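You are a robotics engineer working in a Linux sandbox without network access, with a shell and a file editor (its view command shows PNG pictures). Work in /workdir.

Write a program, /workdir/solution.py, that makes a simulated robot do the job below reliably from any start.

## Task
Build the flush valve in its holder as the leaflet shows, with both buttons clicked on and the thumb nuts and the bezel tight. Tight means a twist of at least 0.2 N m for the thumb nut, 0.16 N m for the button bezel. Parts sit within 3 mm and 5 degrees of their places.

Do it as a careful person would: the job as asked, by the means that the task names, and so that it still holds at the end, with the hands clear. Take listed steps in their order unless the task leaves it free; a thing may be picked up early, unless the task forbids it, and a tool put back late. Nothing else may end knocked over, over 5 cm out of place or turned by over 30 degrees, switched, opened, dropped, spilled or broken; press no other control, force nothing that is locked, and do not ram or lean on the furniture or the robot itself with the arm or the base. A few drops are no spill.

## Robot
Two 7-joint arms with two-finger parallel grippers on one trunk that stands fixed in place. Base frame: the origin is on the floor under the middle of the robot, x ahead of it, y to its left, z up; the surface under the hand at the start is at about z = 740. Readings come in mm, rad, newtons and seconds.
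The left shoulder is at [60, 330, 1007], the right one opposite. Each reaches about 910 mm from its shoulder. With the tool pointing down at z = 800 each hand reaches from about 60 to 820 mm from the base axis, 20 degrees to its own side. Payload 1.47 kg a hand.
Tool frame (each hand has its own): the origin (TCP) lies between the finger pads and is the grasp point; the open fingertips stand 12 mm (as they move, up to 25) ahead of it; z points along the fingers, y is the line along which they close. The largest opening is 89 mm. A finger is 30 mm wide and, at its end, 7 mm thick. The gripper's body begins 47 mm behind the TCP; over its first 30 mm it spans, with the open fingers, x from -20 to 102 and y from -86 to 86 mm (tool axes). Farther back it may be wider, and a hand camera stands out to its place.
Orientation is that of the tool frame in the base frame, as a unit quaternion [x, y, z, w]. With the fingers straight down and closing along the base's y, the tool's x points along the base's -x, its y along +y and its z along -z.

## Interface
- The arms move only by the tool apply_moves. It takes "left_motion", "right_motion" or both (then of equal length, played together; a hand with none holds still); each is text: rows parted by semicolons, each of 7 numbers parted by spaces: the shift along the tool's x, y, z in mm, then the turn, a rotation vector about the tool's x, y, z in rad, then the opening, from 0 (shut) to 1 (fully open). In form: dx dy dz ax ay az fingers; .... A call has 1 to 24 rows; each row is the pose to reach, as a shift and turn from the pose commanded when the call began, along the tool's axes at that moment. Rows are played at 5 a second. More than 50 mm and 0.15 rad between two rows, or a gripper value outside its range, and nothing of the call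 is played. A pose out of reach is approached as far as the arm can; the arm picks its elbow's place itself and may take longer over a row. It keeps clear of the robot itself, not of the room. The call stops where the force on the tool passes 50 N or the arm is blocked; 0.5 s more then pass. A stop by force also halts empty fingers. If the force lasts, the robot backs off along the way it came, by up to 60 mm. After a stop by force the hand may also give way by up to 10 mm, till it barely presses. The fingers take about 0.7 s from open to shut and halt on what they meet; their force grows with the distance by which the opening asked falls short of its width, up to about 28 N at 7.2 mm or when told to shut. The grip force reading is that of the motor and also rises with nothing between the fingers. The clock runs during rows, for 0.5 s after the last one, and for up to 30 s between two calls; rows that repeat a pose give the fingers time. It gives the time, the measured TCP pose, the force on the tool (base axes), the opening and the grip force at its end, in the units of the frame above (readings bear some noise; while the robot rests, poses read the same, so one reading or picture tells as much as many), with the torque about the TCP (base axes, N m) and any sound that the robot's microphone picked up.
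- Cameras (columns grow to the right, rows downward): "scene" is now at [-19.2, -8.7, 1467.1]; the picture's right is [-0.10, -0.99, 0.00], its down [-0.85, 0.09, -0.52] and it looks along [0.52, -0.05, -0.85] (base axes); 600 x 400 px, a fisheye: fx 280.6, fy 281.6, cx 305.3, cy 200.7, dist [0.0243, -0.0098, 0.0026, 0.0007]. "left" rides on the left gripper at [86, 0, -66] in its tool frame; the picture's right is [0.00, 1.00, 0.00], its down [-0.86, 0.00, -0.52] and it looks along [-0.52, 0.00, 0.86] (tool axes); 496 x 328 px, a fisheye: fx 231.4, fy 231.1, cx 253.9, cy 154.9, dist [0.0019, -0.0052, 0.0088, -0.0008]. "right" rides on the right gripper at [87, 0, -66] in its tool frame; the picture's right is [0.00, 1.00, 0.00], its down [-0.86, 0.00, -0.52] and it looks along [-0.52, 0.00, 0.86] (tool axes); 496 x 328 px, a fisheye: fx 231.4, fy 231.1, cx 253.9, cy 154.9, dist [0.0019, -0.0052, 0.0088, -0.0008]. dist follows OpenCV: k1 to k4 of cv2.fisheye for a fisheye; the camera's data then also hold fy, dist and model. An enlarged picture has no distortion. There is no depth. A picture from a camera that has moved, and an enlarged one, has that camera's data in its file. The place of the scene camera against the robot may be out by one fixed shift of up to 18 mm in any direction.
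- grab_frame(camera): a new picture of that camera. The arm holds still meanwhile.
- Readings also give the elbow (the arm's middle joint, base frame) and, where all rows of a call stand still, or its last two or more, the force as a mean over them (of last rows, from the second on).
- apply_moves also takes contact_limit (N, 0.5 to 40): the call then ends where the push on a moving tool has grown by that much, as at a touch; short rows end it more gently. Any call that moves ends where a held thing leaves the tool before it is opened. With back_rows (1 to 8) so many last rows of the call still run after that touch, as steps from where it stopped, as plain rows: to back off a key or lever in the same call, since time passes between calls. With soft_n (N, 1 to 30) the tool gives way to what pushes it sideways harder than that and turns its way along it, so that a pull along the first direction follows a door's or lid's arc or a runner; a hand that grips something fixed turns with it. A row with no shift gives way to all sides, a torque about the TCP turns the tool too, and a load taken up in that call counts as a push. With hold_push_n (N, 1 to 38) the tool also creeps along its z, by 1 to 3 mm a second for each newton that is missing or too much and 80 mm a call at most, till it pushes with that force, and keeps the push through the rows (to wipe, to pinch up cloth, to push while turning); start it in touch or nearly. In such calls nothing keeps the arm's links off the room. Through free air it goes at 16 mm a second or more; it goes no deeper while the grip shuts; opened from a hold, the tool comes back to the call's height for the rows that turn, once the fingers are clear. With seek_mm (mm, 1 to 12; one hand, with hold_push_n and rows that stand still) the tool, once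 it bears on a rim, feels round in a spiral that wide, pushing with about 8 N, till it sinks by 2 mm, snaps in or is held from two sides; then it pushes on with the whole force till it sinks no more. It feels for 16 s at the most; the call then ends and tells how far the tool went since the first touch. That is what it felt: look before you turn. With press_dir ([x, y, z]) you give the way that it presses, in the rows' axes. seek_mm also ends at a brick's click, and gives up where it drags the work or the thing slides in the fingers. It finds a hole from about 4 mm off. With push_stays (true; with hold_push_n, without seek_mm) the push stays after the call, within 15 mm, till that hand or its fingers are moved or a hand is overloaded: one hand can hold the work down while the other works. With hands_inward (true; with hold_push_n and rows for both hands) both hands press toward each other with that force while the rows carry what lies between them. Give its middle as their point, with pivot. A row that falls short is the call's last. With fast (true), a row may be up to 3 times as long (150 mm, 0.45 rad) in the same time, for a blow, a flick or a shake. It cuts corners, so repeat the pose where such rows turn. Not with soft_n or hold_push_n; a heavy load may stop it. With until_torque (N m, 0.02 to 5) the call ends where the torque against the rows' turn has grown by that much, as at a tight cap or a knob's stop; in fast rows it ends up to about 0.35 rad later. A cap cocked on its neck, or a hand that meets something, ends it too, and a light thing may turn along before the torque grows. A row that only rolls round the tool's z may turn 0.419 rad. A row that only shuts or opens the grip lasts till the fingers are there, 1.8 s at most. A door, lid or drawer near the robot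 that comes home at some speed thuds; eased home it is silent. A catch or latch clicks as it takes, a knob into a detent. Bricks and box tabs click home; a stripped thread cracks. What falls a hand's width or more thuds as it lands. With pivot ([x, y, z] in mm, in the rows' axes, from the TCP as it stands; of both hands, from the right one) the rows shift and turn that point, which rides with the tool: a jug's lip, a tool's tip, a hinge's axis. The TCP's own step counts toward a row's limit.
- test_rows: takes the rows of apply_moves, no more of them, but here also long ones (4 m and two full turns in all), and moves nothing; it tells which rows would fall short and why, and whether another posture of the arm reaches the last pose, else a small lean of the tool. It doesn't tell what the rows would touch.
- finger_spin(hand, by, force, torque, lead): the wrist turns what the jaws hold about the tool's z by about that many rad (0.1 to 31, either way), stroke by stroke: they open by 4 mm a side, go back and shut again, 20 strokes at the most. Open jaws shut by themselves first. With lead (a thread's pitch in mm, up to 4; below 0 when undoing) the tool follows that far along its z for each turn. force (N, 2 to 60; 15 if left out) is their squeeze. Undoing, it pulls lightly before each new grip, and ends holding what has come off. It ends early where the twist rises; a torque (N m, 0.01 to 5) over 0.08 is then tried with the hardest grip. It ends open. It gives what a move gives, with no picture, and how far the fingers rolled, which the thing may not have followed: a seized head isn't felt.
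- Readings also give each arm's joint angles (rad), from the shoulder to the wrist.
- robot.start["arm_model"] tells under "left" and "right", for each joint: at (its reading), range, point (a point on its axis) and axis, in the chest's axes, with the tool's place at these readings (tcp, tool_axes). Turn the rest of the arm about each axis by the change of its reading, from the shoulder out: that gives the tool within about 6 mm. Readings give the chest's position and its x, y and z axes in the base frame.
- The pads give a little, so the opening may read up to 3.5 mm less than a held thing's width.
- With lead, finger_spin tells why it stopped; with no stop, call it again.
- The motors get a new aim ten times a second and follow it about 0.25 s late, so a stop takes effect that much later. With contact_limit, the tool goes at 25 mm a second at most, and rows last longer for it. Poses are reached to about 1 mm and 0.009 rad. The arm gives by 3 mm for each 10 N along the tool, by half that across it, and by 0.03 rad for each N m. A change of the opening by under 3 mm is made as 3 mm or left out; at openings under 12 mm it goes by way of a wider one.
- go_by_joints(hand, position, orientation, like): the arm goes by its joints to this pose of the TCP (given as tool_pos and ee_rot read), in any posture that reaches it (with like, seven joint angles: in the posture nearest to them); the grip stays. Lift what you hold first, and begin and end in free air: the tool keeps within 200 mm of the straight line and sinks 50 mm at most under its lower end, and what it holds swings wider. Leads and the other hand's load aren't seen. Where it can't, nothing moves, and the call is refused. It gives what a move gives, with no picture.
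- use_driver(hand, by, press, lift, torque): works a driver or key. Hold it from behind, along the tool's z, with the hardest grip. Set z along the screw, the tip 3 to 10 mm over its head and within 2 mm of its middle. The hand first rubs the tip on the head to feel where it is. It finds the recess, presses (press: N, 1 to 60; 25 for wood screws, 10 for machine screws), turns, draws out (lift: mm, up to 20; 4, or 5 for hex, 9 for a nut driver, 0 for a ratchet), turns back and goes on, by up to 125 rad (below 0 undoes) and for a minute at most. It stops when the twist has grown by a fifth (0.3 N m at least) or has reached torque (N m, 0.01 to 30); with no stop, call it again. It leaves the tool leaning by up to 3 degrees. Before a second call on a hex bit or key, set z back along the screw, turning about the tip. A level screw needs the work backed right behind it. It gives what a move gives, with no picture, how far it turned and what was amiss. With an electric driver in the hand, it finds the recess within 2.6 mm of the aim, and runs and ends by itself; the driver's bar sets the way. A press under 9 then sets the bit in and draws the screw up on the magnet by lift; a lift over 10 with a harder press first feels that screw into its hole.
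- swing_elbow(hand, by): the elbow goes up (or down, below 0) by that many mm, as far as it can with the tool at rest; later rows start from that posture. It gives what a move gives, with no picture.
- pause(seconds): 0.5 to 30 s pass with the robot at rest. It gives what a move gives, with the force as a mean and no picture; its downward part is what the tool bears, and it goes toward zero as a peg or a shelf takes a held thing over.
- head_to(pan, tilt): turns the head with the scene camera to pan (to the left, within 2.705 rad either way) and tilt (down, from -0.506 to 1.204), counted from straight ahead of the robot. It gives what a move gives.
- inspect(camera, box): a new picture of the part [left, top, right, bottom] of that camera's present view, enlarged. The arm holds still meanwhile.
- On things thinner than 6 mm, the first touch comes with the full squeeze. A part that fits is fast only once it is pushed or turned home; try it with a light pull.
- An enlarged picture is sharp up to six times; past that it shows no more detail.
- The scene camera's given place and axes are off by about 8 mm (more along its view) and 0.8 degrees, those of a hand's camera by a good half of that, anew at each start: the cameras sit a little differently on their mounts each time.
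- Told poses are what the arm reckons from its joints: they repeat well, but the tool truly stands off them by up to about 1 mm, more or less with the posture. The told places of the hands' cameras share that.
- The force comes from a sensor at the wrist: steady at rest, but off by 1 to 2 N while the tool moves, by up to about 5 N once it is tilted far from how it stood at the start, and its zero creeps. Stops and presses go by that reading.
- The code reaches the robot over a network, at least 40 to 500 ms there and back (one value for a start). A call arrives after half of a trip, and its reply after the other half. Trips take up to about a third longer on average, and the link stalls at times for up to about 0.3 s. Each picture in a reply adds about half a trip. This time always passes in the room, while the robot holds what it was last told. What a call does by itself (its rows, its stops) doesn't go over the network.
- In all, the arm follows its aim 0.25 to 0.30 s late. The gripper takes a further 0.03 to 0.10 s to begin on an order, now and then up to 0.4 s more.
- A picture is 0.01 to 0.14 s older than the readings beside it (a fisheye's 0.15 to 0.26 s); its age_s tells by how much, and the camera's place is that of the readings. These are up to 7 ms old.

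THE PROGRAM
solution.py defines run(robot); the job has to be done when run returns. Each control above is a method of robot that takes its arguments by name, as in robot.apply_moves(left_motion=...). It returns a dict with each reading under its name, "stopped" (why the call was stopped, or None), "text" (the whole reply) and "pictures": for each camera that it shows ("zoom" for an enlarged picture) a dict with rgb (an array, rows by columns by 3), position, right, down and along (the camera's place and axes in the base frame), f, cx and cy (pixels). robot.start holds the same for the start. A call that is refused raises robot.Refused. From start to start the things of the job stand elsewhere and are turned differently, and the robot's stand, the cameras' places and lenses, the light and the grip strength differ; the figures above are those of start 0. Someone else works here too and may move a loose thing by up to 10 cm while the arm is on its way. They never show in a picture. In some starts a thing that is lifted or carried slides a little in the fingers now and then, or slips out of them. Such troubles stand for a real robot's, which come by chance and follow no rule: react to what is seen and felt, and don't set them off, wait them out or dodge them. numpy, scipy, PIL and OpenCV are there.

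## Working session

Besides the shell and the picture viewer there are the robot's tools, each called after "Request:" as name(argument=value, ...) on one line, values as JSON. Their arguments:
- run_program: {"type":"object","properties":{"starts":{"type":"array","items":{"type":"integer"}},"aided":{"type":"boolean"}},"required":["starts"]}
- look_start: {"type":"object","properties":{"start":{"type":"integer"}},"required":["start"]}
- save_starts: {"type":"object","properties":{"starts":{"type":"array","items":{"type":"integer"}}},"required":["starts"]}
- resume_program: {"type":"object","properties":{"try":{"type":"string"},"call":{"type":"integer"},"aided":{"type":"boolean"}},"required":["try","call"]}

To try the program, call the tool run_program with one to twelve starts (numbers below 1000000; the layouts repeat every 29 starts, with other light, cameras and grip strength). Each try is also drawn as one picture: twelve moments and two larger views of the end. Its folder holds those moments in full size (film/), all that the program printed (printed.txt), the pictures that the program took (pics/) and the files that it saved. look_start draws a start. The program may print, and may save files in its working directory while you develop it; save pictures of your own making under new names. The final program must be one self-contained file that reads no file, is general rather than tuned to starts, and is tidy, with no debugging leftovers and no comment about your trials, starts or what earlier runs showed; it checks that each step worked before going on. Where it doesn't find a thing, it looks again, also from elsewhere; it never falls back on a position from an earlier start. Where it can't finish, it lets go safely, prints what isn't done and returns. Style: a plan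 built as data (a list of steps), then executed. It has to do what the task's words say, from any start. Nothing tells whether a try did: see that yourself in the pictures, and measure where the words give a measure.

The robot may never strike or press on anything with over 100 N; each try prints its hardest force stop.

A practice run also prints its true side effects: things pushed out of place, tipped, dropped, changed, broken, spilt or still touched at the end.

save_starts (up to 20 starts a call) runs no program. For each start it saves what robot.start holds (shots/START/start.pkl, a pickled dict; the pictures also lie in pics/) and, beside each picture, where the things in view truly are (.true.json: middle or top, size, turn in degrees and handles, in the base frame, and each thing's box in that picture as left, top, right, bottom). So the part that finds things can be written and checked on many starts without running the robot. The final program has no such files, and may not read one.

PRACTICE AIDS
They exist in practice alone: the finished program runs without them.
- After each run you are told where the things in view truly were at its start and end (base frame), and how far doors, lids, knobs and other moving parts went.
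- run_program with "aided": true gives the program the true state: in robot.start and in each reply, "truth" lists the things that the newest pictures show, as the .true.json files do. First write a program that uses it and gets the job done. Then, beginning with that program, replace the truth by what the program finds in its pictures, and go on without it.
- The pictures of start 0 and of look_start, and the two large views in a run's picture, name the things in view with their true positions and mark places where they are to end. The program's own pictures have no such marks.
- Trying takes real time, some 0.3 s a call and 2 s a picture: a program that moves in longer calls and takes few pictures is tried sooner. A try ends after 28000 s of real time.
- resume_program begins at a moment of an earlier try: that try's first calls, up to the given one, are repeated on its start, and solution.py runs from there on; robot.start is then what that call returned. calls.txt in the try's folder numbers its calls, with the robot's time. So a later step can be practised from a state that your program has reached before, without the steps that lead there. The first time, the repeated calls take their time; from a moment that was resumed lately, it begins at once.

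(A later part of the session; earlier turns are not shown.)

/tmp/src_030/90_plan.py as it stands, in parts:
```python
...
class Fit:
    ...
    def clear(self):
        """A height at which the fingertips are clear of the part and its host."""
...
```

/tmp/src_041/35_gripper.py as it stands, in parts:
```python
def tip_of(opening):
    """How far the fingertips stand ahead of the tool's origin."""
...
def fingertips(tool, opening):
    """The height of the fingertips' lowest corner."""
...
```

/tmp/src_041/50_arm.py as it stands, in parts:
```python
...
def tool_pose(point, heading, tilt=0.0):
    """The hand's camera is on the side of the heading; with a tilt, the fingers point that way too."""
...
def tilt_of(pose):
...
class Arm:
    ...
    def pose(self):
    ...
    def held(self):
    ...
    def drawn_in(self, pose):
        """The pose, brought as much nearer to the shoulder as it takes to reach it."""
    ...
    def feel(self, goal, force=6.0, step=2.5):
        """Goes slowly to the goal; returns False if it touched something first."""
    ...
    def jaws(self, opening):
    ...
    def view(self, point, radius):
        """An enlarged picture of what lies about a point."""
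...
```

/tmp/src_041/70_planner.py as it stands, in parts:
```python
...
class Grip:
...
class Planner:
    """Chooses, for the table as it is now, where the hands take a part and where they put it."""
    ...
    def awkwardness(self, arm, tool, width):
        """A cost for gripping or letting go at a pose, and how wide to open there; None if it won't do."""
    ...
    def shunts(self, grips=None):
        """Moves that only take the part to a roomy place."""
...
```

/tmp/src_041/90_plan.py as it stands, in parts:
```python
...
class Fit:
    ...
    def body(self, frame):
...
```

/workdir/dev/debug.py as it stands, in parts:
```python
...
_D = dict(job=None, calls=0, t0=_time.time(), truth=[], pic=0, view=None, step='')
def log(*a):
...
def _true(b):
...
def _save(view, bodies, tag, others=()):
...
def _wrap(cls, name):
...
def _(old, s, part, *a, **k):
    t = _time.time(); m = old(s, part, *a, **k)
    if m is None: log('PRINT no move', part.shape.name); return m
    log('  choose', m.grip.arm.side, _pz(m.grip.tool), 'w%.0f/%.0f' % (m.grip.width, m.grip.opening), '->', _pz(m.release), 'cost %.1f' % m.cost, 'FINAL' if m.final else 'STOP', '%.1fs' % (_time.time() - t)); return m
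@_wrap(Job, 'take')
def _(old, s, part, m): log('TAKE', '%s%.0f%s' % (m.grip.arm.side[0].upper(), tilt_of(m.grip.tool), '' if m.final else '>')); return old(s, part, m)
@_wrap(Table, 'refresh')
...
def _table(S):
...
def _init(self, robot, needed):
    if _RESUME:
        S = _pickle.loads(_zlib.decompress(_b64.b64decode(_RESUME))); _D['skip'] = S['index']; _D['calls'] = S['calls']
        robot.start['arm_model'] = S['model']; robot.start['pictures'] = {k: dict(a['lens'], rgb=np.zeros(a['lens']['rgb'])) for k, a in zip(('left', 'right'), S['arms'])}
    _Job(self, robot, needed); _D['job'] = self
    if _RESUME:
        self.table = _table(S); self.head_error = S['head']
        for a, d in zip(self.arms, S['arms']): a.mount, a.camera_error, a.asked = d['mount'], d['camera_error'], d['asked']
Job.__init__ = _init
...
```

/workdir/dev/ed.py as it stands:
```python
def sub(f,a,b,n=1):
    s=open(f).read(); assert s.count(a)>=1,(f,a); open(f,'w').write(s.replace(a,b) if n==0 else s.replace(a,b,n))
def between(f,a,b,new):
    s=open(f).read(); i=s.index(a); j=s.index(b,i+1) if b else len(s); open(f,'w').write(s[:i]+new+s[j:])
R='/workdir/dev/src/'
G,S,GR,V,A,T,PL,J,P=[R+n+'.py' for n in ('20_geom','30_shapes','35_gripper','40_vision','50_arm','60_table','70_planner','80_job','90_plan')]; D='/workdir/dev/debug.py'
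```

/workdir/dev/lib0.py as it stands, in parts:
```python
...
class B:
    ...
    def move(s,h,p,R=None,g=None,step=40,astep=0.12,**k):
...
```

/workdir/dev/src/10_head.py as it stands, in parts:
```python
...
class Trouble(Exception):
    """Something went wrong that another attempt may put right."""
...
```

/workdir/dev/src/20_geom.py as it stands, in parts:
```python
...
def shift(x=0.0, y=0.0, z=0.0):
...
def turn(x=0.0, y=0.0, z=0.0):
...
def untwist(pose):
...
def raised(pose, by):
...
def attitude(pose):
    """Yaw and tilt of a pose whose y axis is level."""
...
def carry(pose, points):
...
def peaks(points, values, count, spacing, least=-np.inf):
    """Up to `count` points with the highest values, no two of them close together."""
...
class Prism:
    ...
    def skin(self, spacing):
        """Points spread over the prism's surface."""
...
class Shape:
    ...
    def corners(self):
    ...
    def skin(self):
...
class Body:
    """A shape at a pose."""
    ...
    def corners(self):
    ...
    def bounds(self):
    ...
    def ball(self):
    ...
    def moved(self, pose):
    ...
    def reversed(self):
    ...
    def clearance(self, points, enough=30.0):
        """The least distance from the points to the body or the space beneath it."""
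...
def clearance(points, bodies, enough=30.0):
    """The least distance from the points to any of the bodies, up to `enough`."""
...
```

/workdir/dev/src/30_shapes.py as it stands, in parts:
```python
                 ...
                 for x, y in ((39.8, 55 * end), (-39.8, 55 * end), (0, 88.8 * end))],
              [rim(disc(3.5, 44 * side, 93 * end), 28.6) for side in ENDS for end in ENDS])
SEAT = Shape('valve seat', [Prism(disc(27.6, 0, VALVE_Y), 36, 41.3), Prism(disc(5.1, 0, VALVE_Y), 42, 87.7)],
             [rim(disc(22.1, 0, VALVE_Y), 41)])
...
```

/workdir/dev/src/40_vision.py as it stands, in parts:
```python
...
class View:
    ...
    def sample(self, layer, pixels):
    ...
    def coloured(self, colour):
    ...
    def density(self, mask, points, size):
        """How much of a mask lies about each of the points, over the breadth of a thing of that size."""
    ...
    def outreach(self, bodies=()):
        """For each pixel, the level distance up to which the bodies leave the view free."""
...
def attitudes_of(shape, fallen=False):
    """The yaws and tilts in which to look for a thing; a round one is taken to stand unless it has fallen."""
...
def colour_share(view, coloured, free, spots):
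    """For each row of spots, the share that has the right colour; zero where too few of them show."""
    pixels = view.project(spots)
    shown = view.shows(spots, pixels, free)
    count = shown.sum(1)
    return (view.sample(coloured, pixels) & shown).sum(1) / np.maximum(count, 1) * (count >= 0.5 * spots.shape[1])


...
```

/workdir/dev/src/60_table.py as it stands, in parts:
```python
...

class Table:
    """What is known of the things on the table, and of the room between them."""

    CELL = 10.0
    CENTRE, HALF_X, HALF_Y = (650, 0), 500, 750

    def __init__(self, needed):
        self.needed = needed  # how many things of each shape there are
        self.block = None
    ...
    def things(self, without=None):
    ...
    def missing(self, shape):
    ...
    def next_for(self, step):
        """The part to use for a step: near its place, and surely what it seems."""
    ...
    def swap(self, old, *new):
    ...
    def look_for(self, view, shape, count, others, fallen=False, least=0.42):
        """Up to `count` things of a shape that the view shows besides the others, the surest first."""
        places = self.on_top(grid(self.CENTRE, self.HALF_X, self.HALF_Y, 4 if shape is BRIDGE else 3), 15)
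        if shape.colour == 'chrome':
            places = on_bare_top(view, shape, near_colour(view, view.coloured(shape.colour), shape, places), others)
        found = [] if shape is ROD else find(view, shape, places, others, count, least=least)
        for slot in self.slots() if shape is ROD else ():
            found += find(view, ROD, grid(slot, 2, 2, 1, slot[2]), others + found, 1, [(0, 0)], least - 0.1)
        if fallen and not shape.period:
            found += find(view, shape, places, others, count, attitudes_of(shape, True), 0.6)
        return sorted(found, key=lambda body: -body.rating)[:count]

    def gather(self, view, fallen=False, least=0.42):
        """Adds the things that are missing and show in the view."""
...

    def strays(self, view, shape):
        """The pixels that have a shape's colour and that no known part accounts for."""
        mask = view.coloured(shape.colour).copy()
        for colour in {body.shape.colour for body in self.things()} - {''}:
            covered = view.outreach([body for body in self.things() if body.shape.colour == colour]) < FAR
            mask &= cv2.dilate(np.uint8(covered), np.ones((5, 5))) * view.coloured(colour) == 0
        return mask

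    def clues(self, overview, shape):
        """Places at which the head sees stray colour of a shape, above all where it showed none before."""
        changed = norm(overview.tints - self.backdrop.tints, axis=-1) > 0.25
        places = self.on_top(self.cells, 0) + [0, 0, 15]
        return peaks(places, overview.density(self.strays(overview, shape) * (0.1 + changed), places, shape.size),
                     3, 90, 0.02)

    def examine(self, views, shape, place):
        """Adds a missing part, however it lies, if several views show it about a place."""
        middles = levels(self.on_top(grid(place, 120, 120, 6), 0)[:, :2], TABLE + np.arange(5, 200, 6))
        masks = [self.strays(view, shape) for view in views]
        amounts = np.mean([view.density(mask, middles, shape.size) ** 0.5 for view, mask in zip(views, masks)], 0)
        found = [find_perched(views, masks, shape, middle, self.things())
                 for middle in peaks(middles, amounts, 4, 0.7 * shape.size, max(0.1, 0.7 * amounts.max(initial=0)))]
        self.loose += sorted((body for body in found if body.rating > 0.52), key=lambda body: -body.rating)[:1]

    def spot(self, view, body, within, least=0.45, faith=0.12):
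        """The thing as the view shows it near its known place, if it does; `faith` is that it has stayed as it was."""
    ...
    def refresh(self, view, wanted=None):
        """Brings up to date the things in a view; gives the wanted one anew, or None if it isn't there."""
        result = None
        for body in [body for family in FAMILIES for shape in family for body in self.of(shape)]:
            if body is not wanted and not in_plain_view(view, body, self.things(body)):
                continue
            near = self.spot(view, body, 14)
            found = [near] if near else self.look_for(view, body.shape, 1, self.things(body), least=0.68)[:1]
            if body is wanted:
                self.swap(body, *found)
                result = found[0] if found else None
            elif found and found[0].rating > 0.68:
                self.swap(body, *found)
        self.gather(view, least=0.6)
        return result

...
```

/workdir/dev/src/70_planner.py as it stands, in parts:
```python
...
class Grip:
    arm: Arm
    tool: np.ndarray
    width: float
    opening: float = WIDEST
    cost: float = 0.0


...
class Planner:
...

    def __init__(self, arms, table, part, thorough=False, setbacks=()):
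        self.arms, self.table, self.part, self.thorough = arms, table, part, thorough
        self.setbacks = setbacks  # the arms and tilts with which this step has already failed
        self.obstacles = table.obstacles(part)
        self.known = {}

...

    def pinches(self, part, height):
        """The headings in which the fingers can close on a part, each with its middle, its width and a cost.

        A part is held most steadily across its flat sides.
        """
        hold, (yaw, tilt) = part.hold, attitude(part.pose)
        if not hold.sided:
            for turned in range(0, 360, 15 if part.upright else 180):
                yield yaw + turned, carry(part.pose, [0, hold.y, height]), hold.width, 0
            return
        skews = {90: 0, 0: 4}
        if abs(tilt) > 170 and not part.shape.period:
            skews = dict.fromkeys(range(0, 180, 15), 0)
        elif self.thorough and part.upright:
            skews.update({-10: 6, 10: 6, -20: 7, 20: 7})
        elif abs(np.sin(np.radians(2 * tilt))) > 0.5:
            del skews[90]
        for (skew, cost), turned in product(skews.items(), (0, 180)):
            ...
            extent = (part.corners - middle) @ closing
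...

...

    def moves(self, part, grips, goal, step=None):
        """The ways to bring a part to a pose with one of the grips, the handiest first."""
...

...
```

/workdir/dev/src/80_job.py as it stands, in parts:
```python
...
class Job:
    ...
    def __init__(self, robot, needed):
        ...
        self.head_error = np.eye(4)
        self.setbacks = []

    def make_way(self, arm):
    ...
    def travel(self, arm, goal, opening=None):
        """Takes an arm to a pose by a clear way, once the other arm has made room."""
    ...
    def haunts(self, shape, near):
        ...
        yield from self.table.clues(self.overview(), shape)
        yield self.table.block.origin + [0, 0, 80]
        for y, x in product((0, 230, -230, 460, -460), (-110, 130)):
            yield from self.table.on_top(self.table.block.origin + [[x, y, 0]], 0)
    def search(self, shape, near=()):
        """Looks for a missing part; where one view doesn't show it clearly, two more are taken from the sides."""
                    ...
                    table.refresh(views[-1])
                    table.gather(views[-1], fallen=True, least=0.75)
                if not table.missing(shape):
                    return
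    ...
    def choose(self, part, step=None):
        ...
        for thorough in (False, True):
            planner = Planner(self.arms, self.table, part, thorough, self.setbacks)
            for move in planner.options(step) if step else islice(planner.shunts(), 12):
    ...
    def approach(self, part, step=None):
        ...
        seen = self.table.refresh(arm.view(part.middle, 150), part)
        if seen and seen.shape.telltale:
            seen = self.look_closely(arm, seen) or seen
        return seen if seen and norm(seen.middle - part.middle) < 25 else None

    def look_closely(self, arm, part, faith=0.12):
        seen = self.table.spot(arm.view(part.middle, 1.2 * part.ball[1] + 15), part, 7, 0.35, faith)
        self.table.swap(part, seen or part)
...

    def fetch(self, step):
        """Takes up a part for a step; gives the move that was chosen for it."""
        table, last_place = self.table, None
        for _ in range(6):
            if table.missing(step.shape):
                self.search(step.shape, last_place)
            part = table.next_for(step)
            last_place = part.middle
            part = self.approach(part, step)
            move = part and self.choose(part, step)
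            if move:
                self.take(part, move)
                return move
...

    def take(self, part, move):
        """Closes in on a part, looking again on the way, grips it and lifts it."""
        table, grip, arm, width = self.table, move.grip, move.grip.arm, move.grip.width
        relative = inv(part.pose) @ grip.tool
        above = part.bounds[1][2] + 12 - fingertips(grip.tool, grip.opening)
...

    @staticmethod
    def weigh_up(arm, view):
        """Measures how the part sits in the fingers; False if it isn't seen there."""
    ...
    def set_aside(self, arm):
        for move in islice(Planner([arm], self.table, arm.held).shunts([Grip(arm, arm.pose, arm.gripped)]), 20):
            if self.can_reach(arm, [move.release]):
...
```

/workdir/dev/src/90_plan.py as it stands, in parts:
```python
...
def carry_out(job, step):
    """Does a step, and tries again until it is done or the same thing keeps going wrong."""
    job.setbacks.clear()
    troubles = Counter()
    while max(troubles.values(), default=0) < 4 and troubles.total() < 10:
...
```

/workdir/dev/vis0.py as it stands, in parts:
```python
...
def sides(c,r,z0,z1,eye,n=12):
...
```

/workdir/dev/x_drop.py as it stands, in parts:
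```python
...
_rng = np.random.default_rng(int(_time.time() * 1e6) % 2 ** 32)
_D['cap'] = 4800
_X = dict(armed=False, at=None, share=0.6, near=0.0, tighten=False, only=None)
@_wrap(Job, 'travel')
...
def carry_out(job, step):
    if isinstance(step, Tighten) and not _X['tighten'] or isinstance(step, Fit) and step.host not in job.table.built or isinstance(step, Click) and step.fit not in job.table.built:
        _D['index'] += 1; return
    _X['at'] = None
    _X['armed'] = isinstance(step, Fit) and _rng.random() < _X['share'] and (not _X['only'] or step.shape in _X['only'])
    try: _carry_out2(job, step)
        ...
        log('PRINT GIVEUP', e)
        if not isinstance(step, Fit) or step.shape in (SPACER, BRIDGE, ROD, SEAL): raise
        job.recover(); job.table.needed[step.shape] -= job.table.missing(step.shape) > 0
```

```bash
cd /workdir; cat > /tmp/e.py <<'E'
exec(open('/workdir/dev/ed.py').read())
sub(S,"for side in ENDS for end in ENDS])\nSEAT","for side in ENDS for end in ENDS], 'wood')\nSEAT")
sub(V,"(view.sample(coloured, pixels) & shown)","(view.sample(coloured, pixels) * shown)")
between(T,'    def strays','    def clues','''    def strays(self, view, shape):
        """The pixels that have a shape's colour and that no known part accounts for; less surely on the grey base."""
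        mask = view.coloured(shape.colour).copy()
        for colour in {body.shape.colour for body in self.things()} - {''}:
            covered = view.outreach([body for body in self.things() if body.shape.colour == colour]) < FAR
            mask &= cv2.dilate(np.uint8(covered), np.ones((5, 5))) * view.coloured(colour) == 0
        return mask * np.where(view.outreach([Body(BASE, self.frame)]) < FAR, 0.4, 1.0)

''')
sub(T,"view.density(mask, middles, shape.size) ** 0.5","view.density(mask == 1, middles, shape.size) ** 0.5")
sub(T,"peaks(middles, amounts, 4, 0.7 * shape.size, max(0.1, 0.7 * amounts.max(initial=0)))","peaks(middles, amounts, 4, 0.7 * shape.size, 0.15)")
sub(T,"attitudes_of(shape, True), 0.6)","attitudes_of(shape, True), least)")
sub(T,"self.look_for(view, body.shape, 1, self.things(body), least=0.68)[:1]","self.look_for(view, body.shape, 1, self.things(body), True, CLEAR)")
sub(T,"found[0].rating > 0.68:","found[0].rating > CLEAR:")
sub(T,"self.gather(view, least=0.6)","self.gather(view, True, CLEAR)")
sub(T,'class Table:','CLEAR = 0.7  # the rating above which one view is proof enough\n\n\nclass Table:')
sub(J,"                    table.gather(views[-1], fallen=True, least=0.75)\n","")
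sub(J,'''        yield self.table.block.origin + [0, 0, 80]
''','''        yield from (rack.middle for rack in self.table.of(RACK) if shape is ROD)
        yield self.table.block.origin + [0, 0, 80]
''')
# ---- planner
sub(PL,'''    arm: Arm
    tool: np.ndarray
    width: float
''','''    arm: Arm
    part: Body
    tool: np.ndarray
    width: float
''')
sub(PL,'''    def __init__(self, arms, table, part, thorough=False, setbacks=()):
        self.arms, self.table, self.part, self.thorough = arms, table, part, thorough
        self.setbacks = setbacks  # the arms and tilts with which this step has already failed
''','''    def __init__(self, arms, table, part, thorough=False, setbacks=(), fumbles=()):
        self.arms, self.table, self.part, self.thorough = arms, table, part, thorough
        self.setbacks = setbacks  # the arms and tilts with which this step has already failed
        self.fumbles = fumbles    # the grips that did not take hold
''')
between(PL,'    def pinches','    def moves','''    def fumbled(self, arm, tool):
        return any(grip.arm is arm and norm(untwist(inv(grip.tool) @ tool)) < 14 for grip in self.fumbles)

    def pinches(self, part, height):
        """The headings in which the fingers can close on a part, each with its middle, its width and a cost.

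        A part is held most steadily across its flat sides.
        """
        hold, (yaw, tilt) = part.hold, attitude(part.pose)
        skews = {90: 0, 0: 4}
        if not hold.sided or abs(tilt) > 170 and not part.shape.period:
            skews = dict.fromkeys(range(0, 180, 15), 0)
        elif self.thorough and part.upright:
            skews.update({-10: 6, 10: 6, -20: 7, 20: 7})
        for (skew, cost), turned in product(skews.items(), (0, 180)):
            middle, closing = carry(part.pose, [hold.x, hold.y, height]), turn(z=yaw + skew)[:3, 1]
            extent, lengthwise = (part.corners - middle) @ closing, abs(closing @ part.pose[:3, 2])
            if hold.sided and not 0.2 < lengthwise < 0.96:
                yield yaw + skew + turned, middle + (extent.max() + extent.min()) / 2 * closing, np.ptp(extent), cost
            elif lengthwise < 0.1:
                yield yaw + skew + turned, middle, hold.width, cost

    def grips(self, part, low=None, steepest=60):
        hold, low = part.hold, low or part.hold.low
        inset = (part.shape.height - low) / 2
        tilts, nudges = (0, 15, 30, 45, 60, -20), [(0, 0)]
        if self.thorough and part is self.part:
            tilts, nudges = range(-30, 61, 5), [(0, 0), (-8, 0), (8, 0), (0, 0.3 * np.ptp(part.corners[:, 2]))]
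        tilts = [tilt for tilt in tilts if abs(tilt) <= steepest]
        for end in (part, part.reversed()) if part.shape.reversible and abs(part.pose[2, 2]) < 0.3 else [part]:
            for pinch, tilt, (slide, lift) in product(self.pinches(end, low + inset), tilts, nudges):
                heading, middle, width, cost = pinch
                tool = tool_pose(middle, heading, tilt) @ shift(tilt / 15 + slide, 0, inset - tip_of(width))
                if hold.floor:
                    tool = raised(tool, max(0, hold.floor + 2 - fingertips(inv(end.pose) @ tool, width)))
                tool = raised(tool, max(0, part.bounds[0][2] + 2 + lift - fingertips(tool, width - hold.gives)))
                if part.clearance(carry(tool, WRIST.skin[WRIST.skin[:, 2] > -90])) < 3:
                    continue
                for arm in self.arms:
                    rated = not self.fumbled(arm, tool) and self.awkwardness(arm, tool, width)
                    if rated:
                        yield Grip(arm, end, tool, width, rated[1], rated[0] + cost + (tilt < 0) + bool(slide or lift))

''')
sub(PL,"inv(part.pose) @ grip.tool","inv(grip.part.pose) @ grip.tool")
# ---- job
sub(J,"        self.setbacks = []\n","        self.setbacks, self.fumbles = [], []\n")
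sub(J,"thorough, self.setbacks)","thorough, self.setbacks, self.fumbles)")
sub(P,"    job.setbacks.clear()\n","    job.setbacks, job.fumbles = [], []\n")
sub(J,"Grip(arm, arm.pose, arm.gripped)","Grip(arm, arm.held, arm.pose, arm.gripped)")
sub(J,'''        table, last_place = self.table, None
        for _ in range(6):
            if table.missing(step.shape):
                self.search(step.shape, last_place)
            part = table.next_for(step)
            last_place = part.middle
''','''        table, last_seen = self.table, [grip.part.middle for grip in self.fumbles[-1:]]
        for _ in range(6):
            if table.missing(step.shape):
                self.search(step.shape, last_seen)
            part = table.next_for(step)
            last_seen = [part.middle]
''')
between(J,'    def take(self','    @staticmethod\n    def weigh_up','''    def close_in(self, grip):
        """Brings the open fingers about a part, looking again on the way; gives the part as last seen."""
        part, arm = grip.part, grip.arm
        relative = inv(part.pose) @ grip.tool
        above = part.bounds[1][2] + 12 - fingertips(grip.tool, grip.opening)
        arm.go(raised(grip.tool, above))
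        for height in (above, 0):
            if height == 0 and not arm.feel(part.pose @ relative, step=4):
                raise Trouble(f'the fingers touched something beside the {part.shape.name}')
            seen = self.look_closely(arm, part, faith=0.15 + abs(tilt_of(grip.tool)) / 150)
            if seen is None or norm(untwist(inv(part.pose) @ seen.pose)[3:]) > 12:
                raise Trouble(f'the {part.shape.name} does not lie as it seemed to')
            part = seen
            arm.go(raised(part.pose @ relative, height))
        return part

    def take(self, part, grip):
        """Grips a part and lifts it. If that fails, the part counts as missing until it is seen anew."""
        arm, width = grip.arm, grip.width - part.hold.gives
        above = part.bounds[1][2] + 47 - fingertips(grip.tool, grip.opening)
        self.travel(arm, arm.drawn_in(raised(grip.tool, above)), grip.opening)
        self.table.swap(part)
        self.fumbles.append(grip)
        part = self.close_in(grip)
        arm.jaws(width - 8)
        if not -4 < arm.opening - width < 2.5:
            arm.jaws(grip.opening)
            raise Trouble(f'the fingers did not close on the {part.shape.name} as they should')
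        self.fumbles.pop()
        arm.load, arm.gripped = part.moved(inv(arm.pose) @ part.pose), width
        arm.go(raised(arm.pose, 8), step=4)
        arm.go(raised(arm.pose, 40), step=20)

''')
sub(J,"self.take(part, move)","self.take(part, move.grip)",0)
sub(J,'''        if seen and seen.shape.telltale:
            seen = self.look_closely(arm, seen) or seen
''','''        if seen and seen.shape.telltale:
            rough, seen = seen, self.look_closely(arm, seen) or seen
            self.table.swap(rough, seen)
''')
between(J,'        seen = self.table.spot(arm.view','    def fetch','''        return self.table.spot(arm.view(part.middle, 1.2 * part.ball[1] + 15), part, 7, 0.35, faith)

''')
sub(D,'''def _(old, s, part, m): log('TAKE', '%s%.0f%s' % (m.grip.arm.side[0].upper(), tilt_of(m.grip.tool), '' if m.final else '>')); return old(s, part, m)''',
'''def _(old, s, part, g): log('TAKE', '%s%.0f%s' % (g.arm.side[0].upper(), tilt_of(g.tool), '' if _D['move'].final else '>')); return old(s, part, g)
@_wrap(Table, 'clues')
def _(old, s, v, shape):
    r = old(s, v, shape); _save(v, s.things(), 'survey', s.things()); log('survey clues', [p[:2] for p in r]); return r
@_wrap(Table, 'examine')
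def _(old, s, vs, shape, place):
    n = len(s.loose); old(s, vs, shape, place); r = s.loose[n:]; _save(vs[0], r, 'examine', s.things())
    log('PRINT examine', *(['%s t%.0f r%.2f' % (b.middle, attitude(b.pose)[1], b.rating) for b in r] or ['none', place])); r and log('  ', _true(r[0]))''')
sub(D,"m = old(s, part, *a, **k)\n","m = _D['move'] = old(s, part, *a, **k)\n")
sub(D,"        self.table = _table(S); self.head_error = S['head']\n","        self.table = _table(S); self.head_error = S['head']; self.table.backdrop = type('B', (), dict(tints=0))\n")
E
python /tmp/e.py; cat dev/t_plan.py dev/t_fall.py; grep -n "def recover" -A14 dev/src/80_job.py
```

```text
# offline planner check on the true layouts (with make room)
exec(open('/workdir/dev/tune.py').read().split("if __name__")[0])
from layouts import things
class FakeLink:
    def __init__(s,n): s.readings=pickle.load(open(f'/workdir/shots/{n}/start.pkl','rb'))
class FJ: pass
def setup(n):
    T=things(n); Bs=[t['centre'][:2] for t in T if 'base' in t['name']]; C=np.array(Bs[0]) if Bs else holder_xy(T); L=FakeLink(n); arms=[Arm(L,'left'),Arm(L,'right')]
    plan=make_plan(); tb=Table(Counter([RACK]+[s.shape for s in plan if isinstance(s,Fit)]))
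    H=shift(*C,TABLE); tb.block=Body(BLOCK,H); tb.built[FOOTING]=Body(BASE,H)
    tb.loose=[true_body(t) for t in T if t['name'] in SH]+[Body(RACK,shift(*(C-[30,285]),TABLE))]
    c=tb.cells; tb.open=((c[:,0]>C[0]-225)&(c[:,0]<C[0]+400)&(abs(c[:,1]-C[1])<750)).reshape(151,-1)
    tb.clutter=[Body(Shape('c',[Prism(box(C[0]+255,C[0]+600,C[1]-20,C[1]+400),0,270)]),shift(z=TABLE))]
    return arms,plan,tb,C
def tag(m,part): return '%s%d'%(m.grip.arm.side[0].upper(),round(tilt_of(m.grip.tool)))+'x'*int(abs(m.grip.width-part.shape.hold.width)>.2)+('(%.0f)'%m.cost if m.cost>5 else '')
def first(f,arms,tb,part): return next(f(Planner(arms,tb,part)),None) or next(f(Planner(arms,tb,part,True)),None)
def solve(arms,tb,part,st):
    s=''
    for k in range(4):
        m=first(lambda P:P.options(st),arms,tb,part)
        if m is None: s+='NONE '+st.shape.name; break
        s+=tag(m,part)
        if m.final: break
        s+='>'; new=part.moved(raised(m.goal,-1)); tb.swap(part,new); part=new
    tb.swap(part); return s
if __name__=='__main__':
  for n in map(int,sys.argv[1:]) if sys.argv[1:] else range(20):
    arms,plan,tb,C=setup(n); out=[]; t0=time.time(); j=FJ(); j.arms=arms; j.table=tb
    for k in range(4):
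        for part in plan[1].hemmed_in(j):
            m=first(lambda P:P.shunts(),arms,tb,part); out.append('[room %s %s]'%(part.shape.name,m and tag(m,part)))
            if m: tb.swap(part,part.moved(raised(m.goal,-1))); break
        else: break
    for st in plan:
        if not isinstance(st,Fit): continue
        part=tb.next_for(st); out.append(solve(arms,tb,part,st) if part else '?'); tb.built[st]=Body(st.shape,tb.frame@st.place@shift(z=-st.sinks))
    print(n,C,' '.join(out),'%.0fs'%(time.time()-t0),flush=True)
# offline planner check for fallen parts
exec(open('/workdir/dev/t_plan.py').read().split("if __name__=='__main__':\n  for")[0])
rng=np.random.default_rng(int(sys.argv[1]))
def solve2(arms,tb,part,st):
    s=''
    for k in range(7):
        m=first(lambda P:P.options(st),arms,tb,part)
        if m is None: s+='NONE'; break
        s+=tag(m,part)
        if m.final: break
        yaw,tilt=attitude(m.goal); new=part.moved(shift(*part.moved(m.goal).middle[:2],TABLE)@part.shape.resting(yaw,part.shape.rest_near(tilt))); s+='>%d:%d '%(tilt_of(m.release),tilt); tb.swap(part,new); part=new
    tb.swap(part); return s
arms,plan,tb,C=setup(int(sys.argv[1])); seen=set()
for st in plan:
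    if not isinstance(st,Fit): continue
    tb.swap(tb.next_for(st))
    for tilt in st.shape.rests if st.shape not in seen and (len(sys.argv)<3 or sys.argv[2] in st.shape.name) else ():
        if not tilt: continue
        while 1:
            part=Body(st.shape,shift(*C+rng.uniform(-170,170,2),TABLE)@st.shape.resting(rng.uniform(0,360),tilt))
            if clearance(carry(part.pose,part.shape.skin),tb.obstacles())>12: break
        tb.loose.append(part); t0=time.time(); print(st.shape.name[:12],tilt,np.int32(part.middle[:2]-C),solve2(arms,tb,part,st),'%.0fs'%(time.time()-t0),flush=True)
    seen.add(st.shape); tb.built[st]=Body(st.shape,tb.frame@st.place@shift(z=-st.sinks))
257:    def recover(self):
258-        """After trouble: the hands rise, and a part still held goes back on the table."""
259-        for arm in self.arms:
260-            if apart(arm.pose, arm.home) > 20:
261-                self.setbacks.append((arm, tilt_of(arm.pose)))
262-            if arm.load is None and arm.opening > arm.asked + 2:
263-                arm.jaws(arm.opening + 2 * GAP)
264-            lowest = (arm.held.corners if arm.load else arm.skin(arm.pose, arm.opening))[:, 2].min()
265-            if lowest < TABLE + 195:
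266-                arm.play(arm.way([arm.drawn_in(raised(arm.pose, min(TABLE + 200 - lowest, 130)))], 15))
267-            if arm.load:
268-                self.set_aside(arm)
269-
270-    def set_aside(self, arm):
271-        for move in islice(Planner([arm], self.table, arm.held).shunts([Grip(arm, arm.held, arm.pose, arm.gripped)]), 20):
```

```bash
cd /workdir; cat > /tmp/e.py <<'E'
exec(open('/workdir/dev/ed.py').read())
sub(J,'''        for move in islice(Planner([arm], self.table, arm.held).shunts([Grip(arm, arm.held, arm.pose, arm.gripped)]), 20):
''','''        grip = Grip(arm, arm.held, arm.pose, arm.gripped + arm.held.hold.gives)
        for move in islice(Planner([arm], self.table, grip.part).shunts([grip]), 20):
''')
E
python /tmp/e.py; (timeout 280 python dev/t_plan.py 0 1 3 4 8 9 > /tmp/o1 2>&1 &) ; timeout 280 python dev/t_fall.py 3; cat /tmp/o1
```

```text
valve seal 145 [-140  -89] L-20x(13)>63:62 R0 0s
valve seal 180 [152 116] L0x(7)>34:145 L-20x(11)>63:62 R0 1s
overflow tub 97.4 [ 169 -121] L-20(14)>62:15 L0 1s
large float 90 [ 129 -151] R45(10)>-14:29 R0 1s
float collar 90 [  13 -166] R-20(11)>40:29 R0 1s
small float 90 [126  22] L0(9)>59:29 L0 1s
column space 90 [-169  -54] L0>0:89 R60(7)>-30:0 L0 2s
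thumb nut 90 [127  62] L0x>0:89 R45(11)>-15:29 L0 1s
push rod 90 [  -6 -160] L0(5)>0:89 R60(12)>-30:0 L0 2s
large flush  90 [121  47] L0(6)>0:89 L60(12)>-30:0 L0(6) 3s
large flush  180 [-143  124] R0x>0:180 L60(12)>-30:89 L0x>0:89 L60(12)>-30:0 L0(6) 6s
large flush  -90 [ 157 -123] L60(11)>-29:0 L0x 0s
small flush  90 [133 -33] L60(11)>-29:0 L0x 0s
small flush  180 [-165  105] R60(12)>-30:89 L0x>0:89 L60(11)>-30:0 L0x 3s
small flush  -90 [131 -97] L0x>0:-89 R60(11)>-29:0 L0x 1s
button bezel 90 [-112   39] R0x>0:89 R0(9)>59:29 L0 1s
button bezel 180 [ 130 -124] L60(8)>-30:89 R45(10)>-14:29 L0 1s
0 [595.  -5.] L0 L0 L0 R0 R15 L0 L0 R0 L0 R0 R0 R0 R0 R0(7) R0x>L60(11)>R0x R0 8s
1 [595.  95.] L0 L15 L0 L0 L0 L0 L0 R0 L0 L0 R0 L0 L15(7) R0x>L0x R60(14)>R0x>L0x L0 5s
3 [545. 145.] L0 L0 L0 R0 L0 L0 L0 R15 L0 L0 R0 L0 L0 R0x>L0x L0x>L60(11)>L0x L15 8s
```

```bash
cd /workdir; cat /tmp/o1 | tail -3; cat > /tmp/e.py <<'E'
exec(open('/workdir/dev/ed.py').read())
X='/workdir/dev/x_drop.py'
sub(X,"_D['cap'] = 4800","_D['cap'] = 3300")
sub(X,"share=0.6, near=0.0, tighten=False, only=None)","share=0.7, near=0.0, tighten=False, only=None)\n_X['skip'] = range(11, 30) if _rng.random() < 0.45 else (2, 3, 4, 5, 6, 7, 13)\n_X['spare'] = (8, 9) if 2 in _X['skip'] else ()")
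sub(X,"    if isinstance(step, Tighten) and","    if _D.get('index', -1) + 1 in _X['skip'] and not isinstance(step, StandBack) or isinstance(step, Tighten) and")
sub(X,"isinstance(step, Fit) and _rng.random() < _X['share']","isinstance(step, Fit) and _D['index'] + 1 not in _X['spare'] and _rng.random() < _X['share']")
sub(X,"or step.shape in (SPACER, BRIDGE, ROD, SEAL): raise","or step.shape in (SPACER, BRIDGE, ROD): raise\n        if _D['index'] < 8: _X['skip'] = (2, 3, 4, 5, 6, 7, 13)")
E
python /tmp/e.py; python dev/build.py extra=x_drop.py; python -m pyflakes solution.py 2>/dev/null | head
```

```text
1 [595.  95.] L0 L15 L0 L0 L0 L0 L0 R0 L0 L0 R0 L0 L15(7) R0x>L0x R60(14)>R0x>L0x L0 5s
3 [545. 145.] L0 L0 L0 R0 L0 L0 L0 R15 L0 L0 R0 L0 L0 R0x>L0x L0x>L60(11)>L0x L15 8s
4 [595.  45.] [room large flush button L0(11)] L0 L0 L0 L0 R0 L0 R15 R0 R0 L0(5) R0 R0 R0 L0x R0x>L60(11)>L0x R0 13s
2344 lines
```

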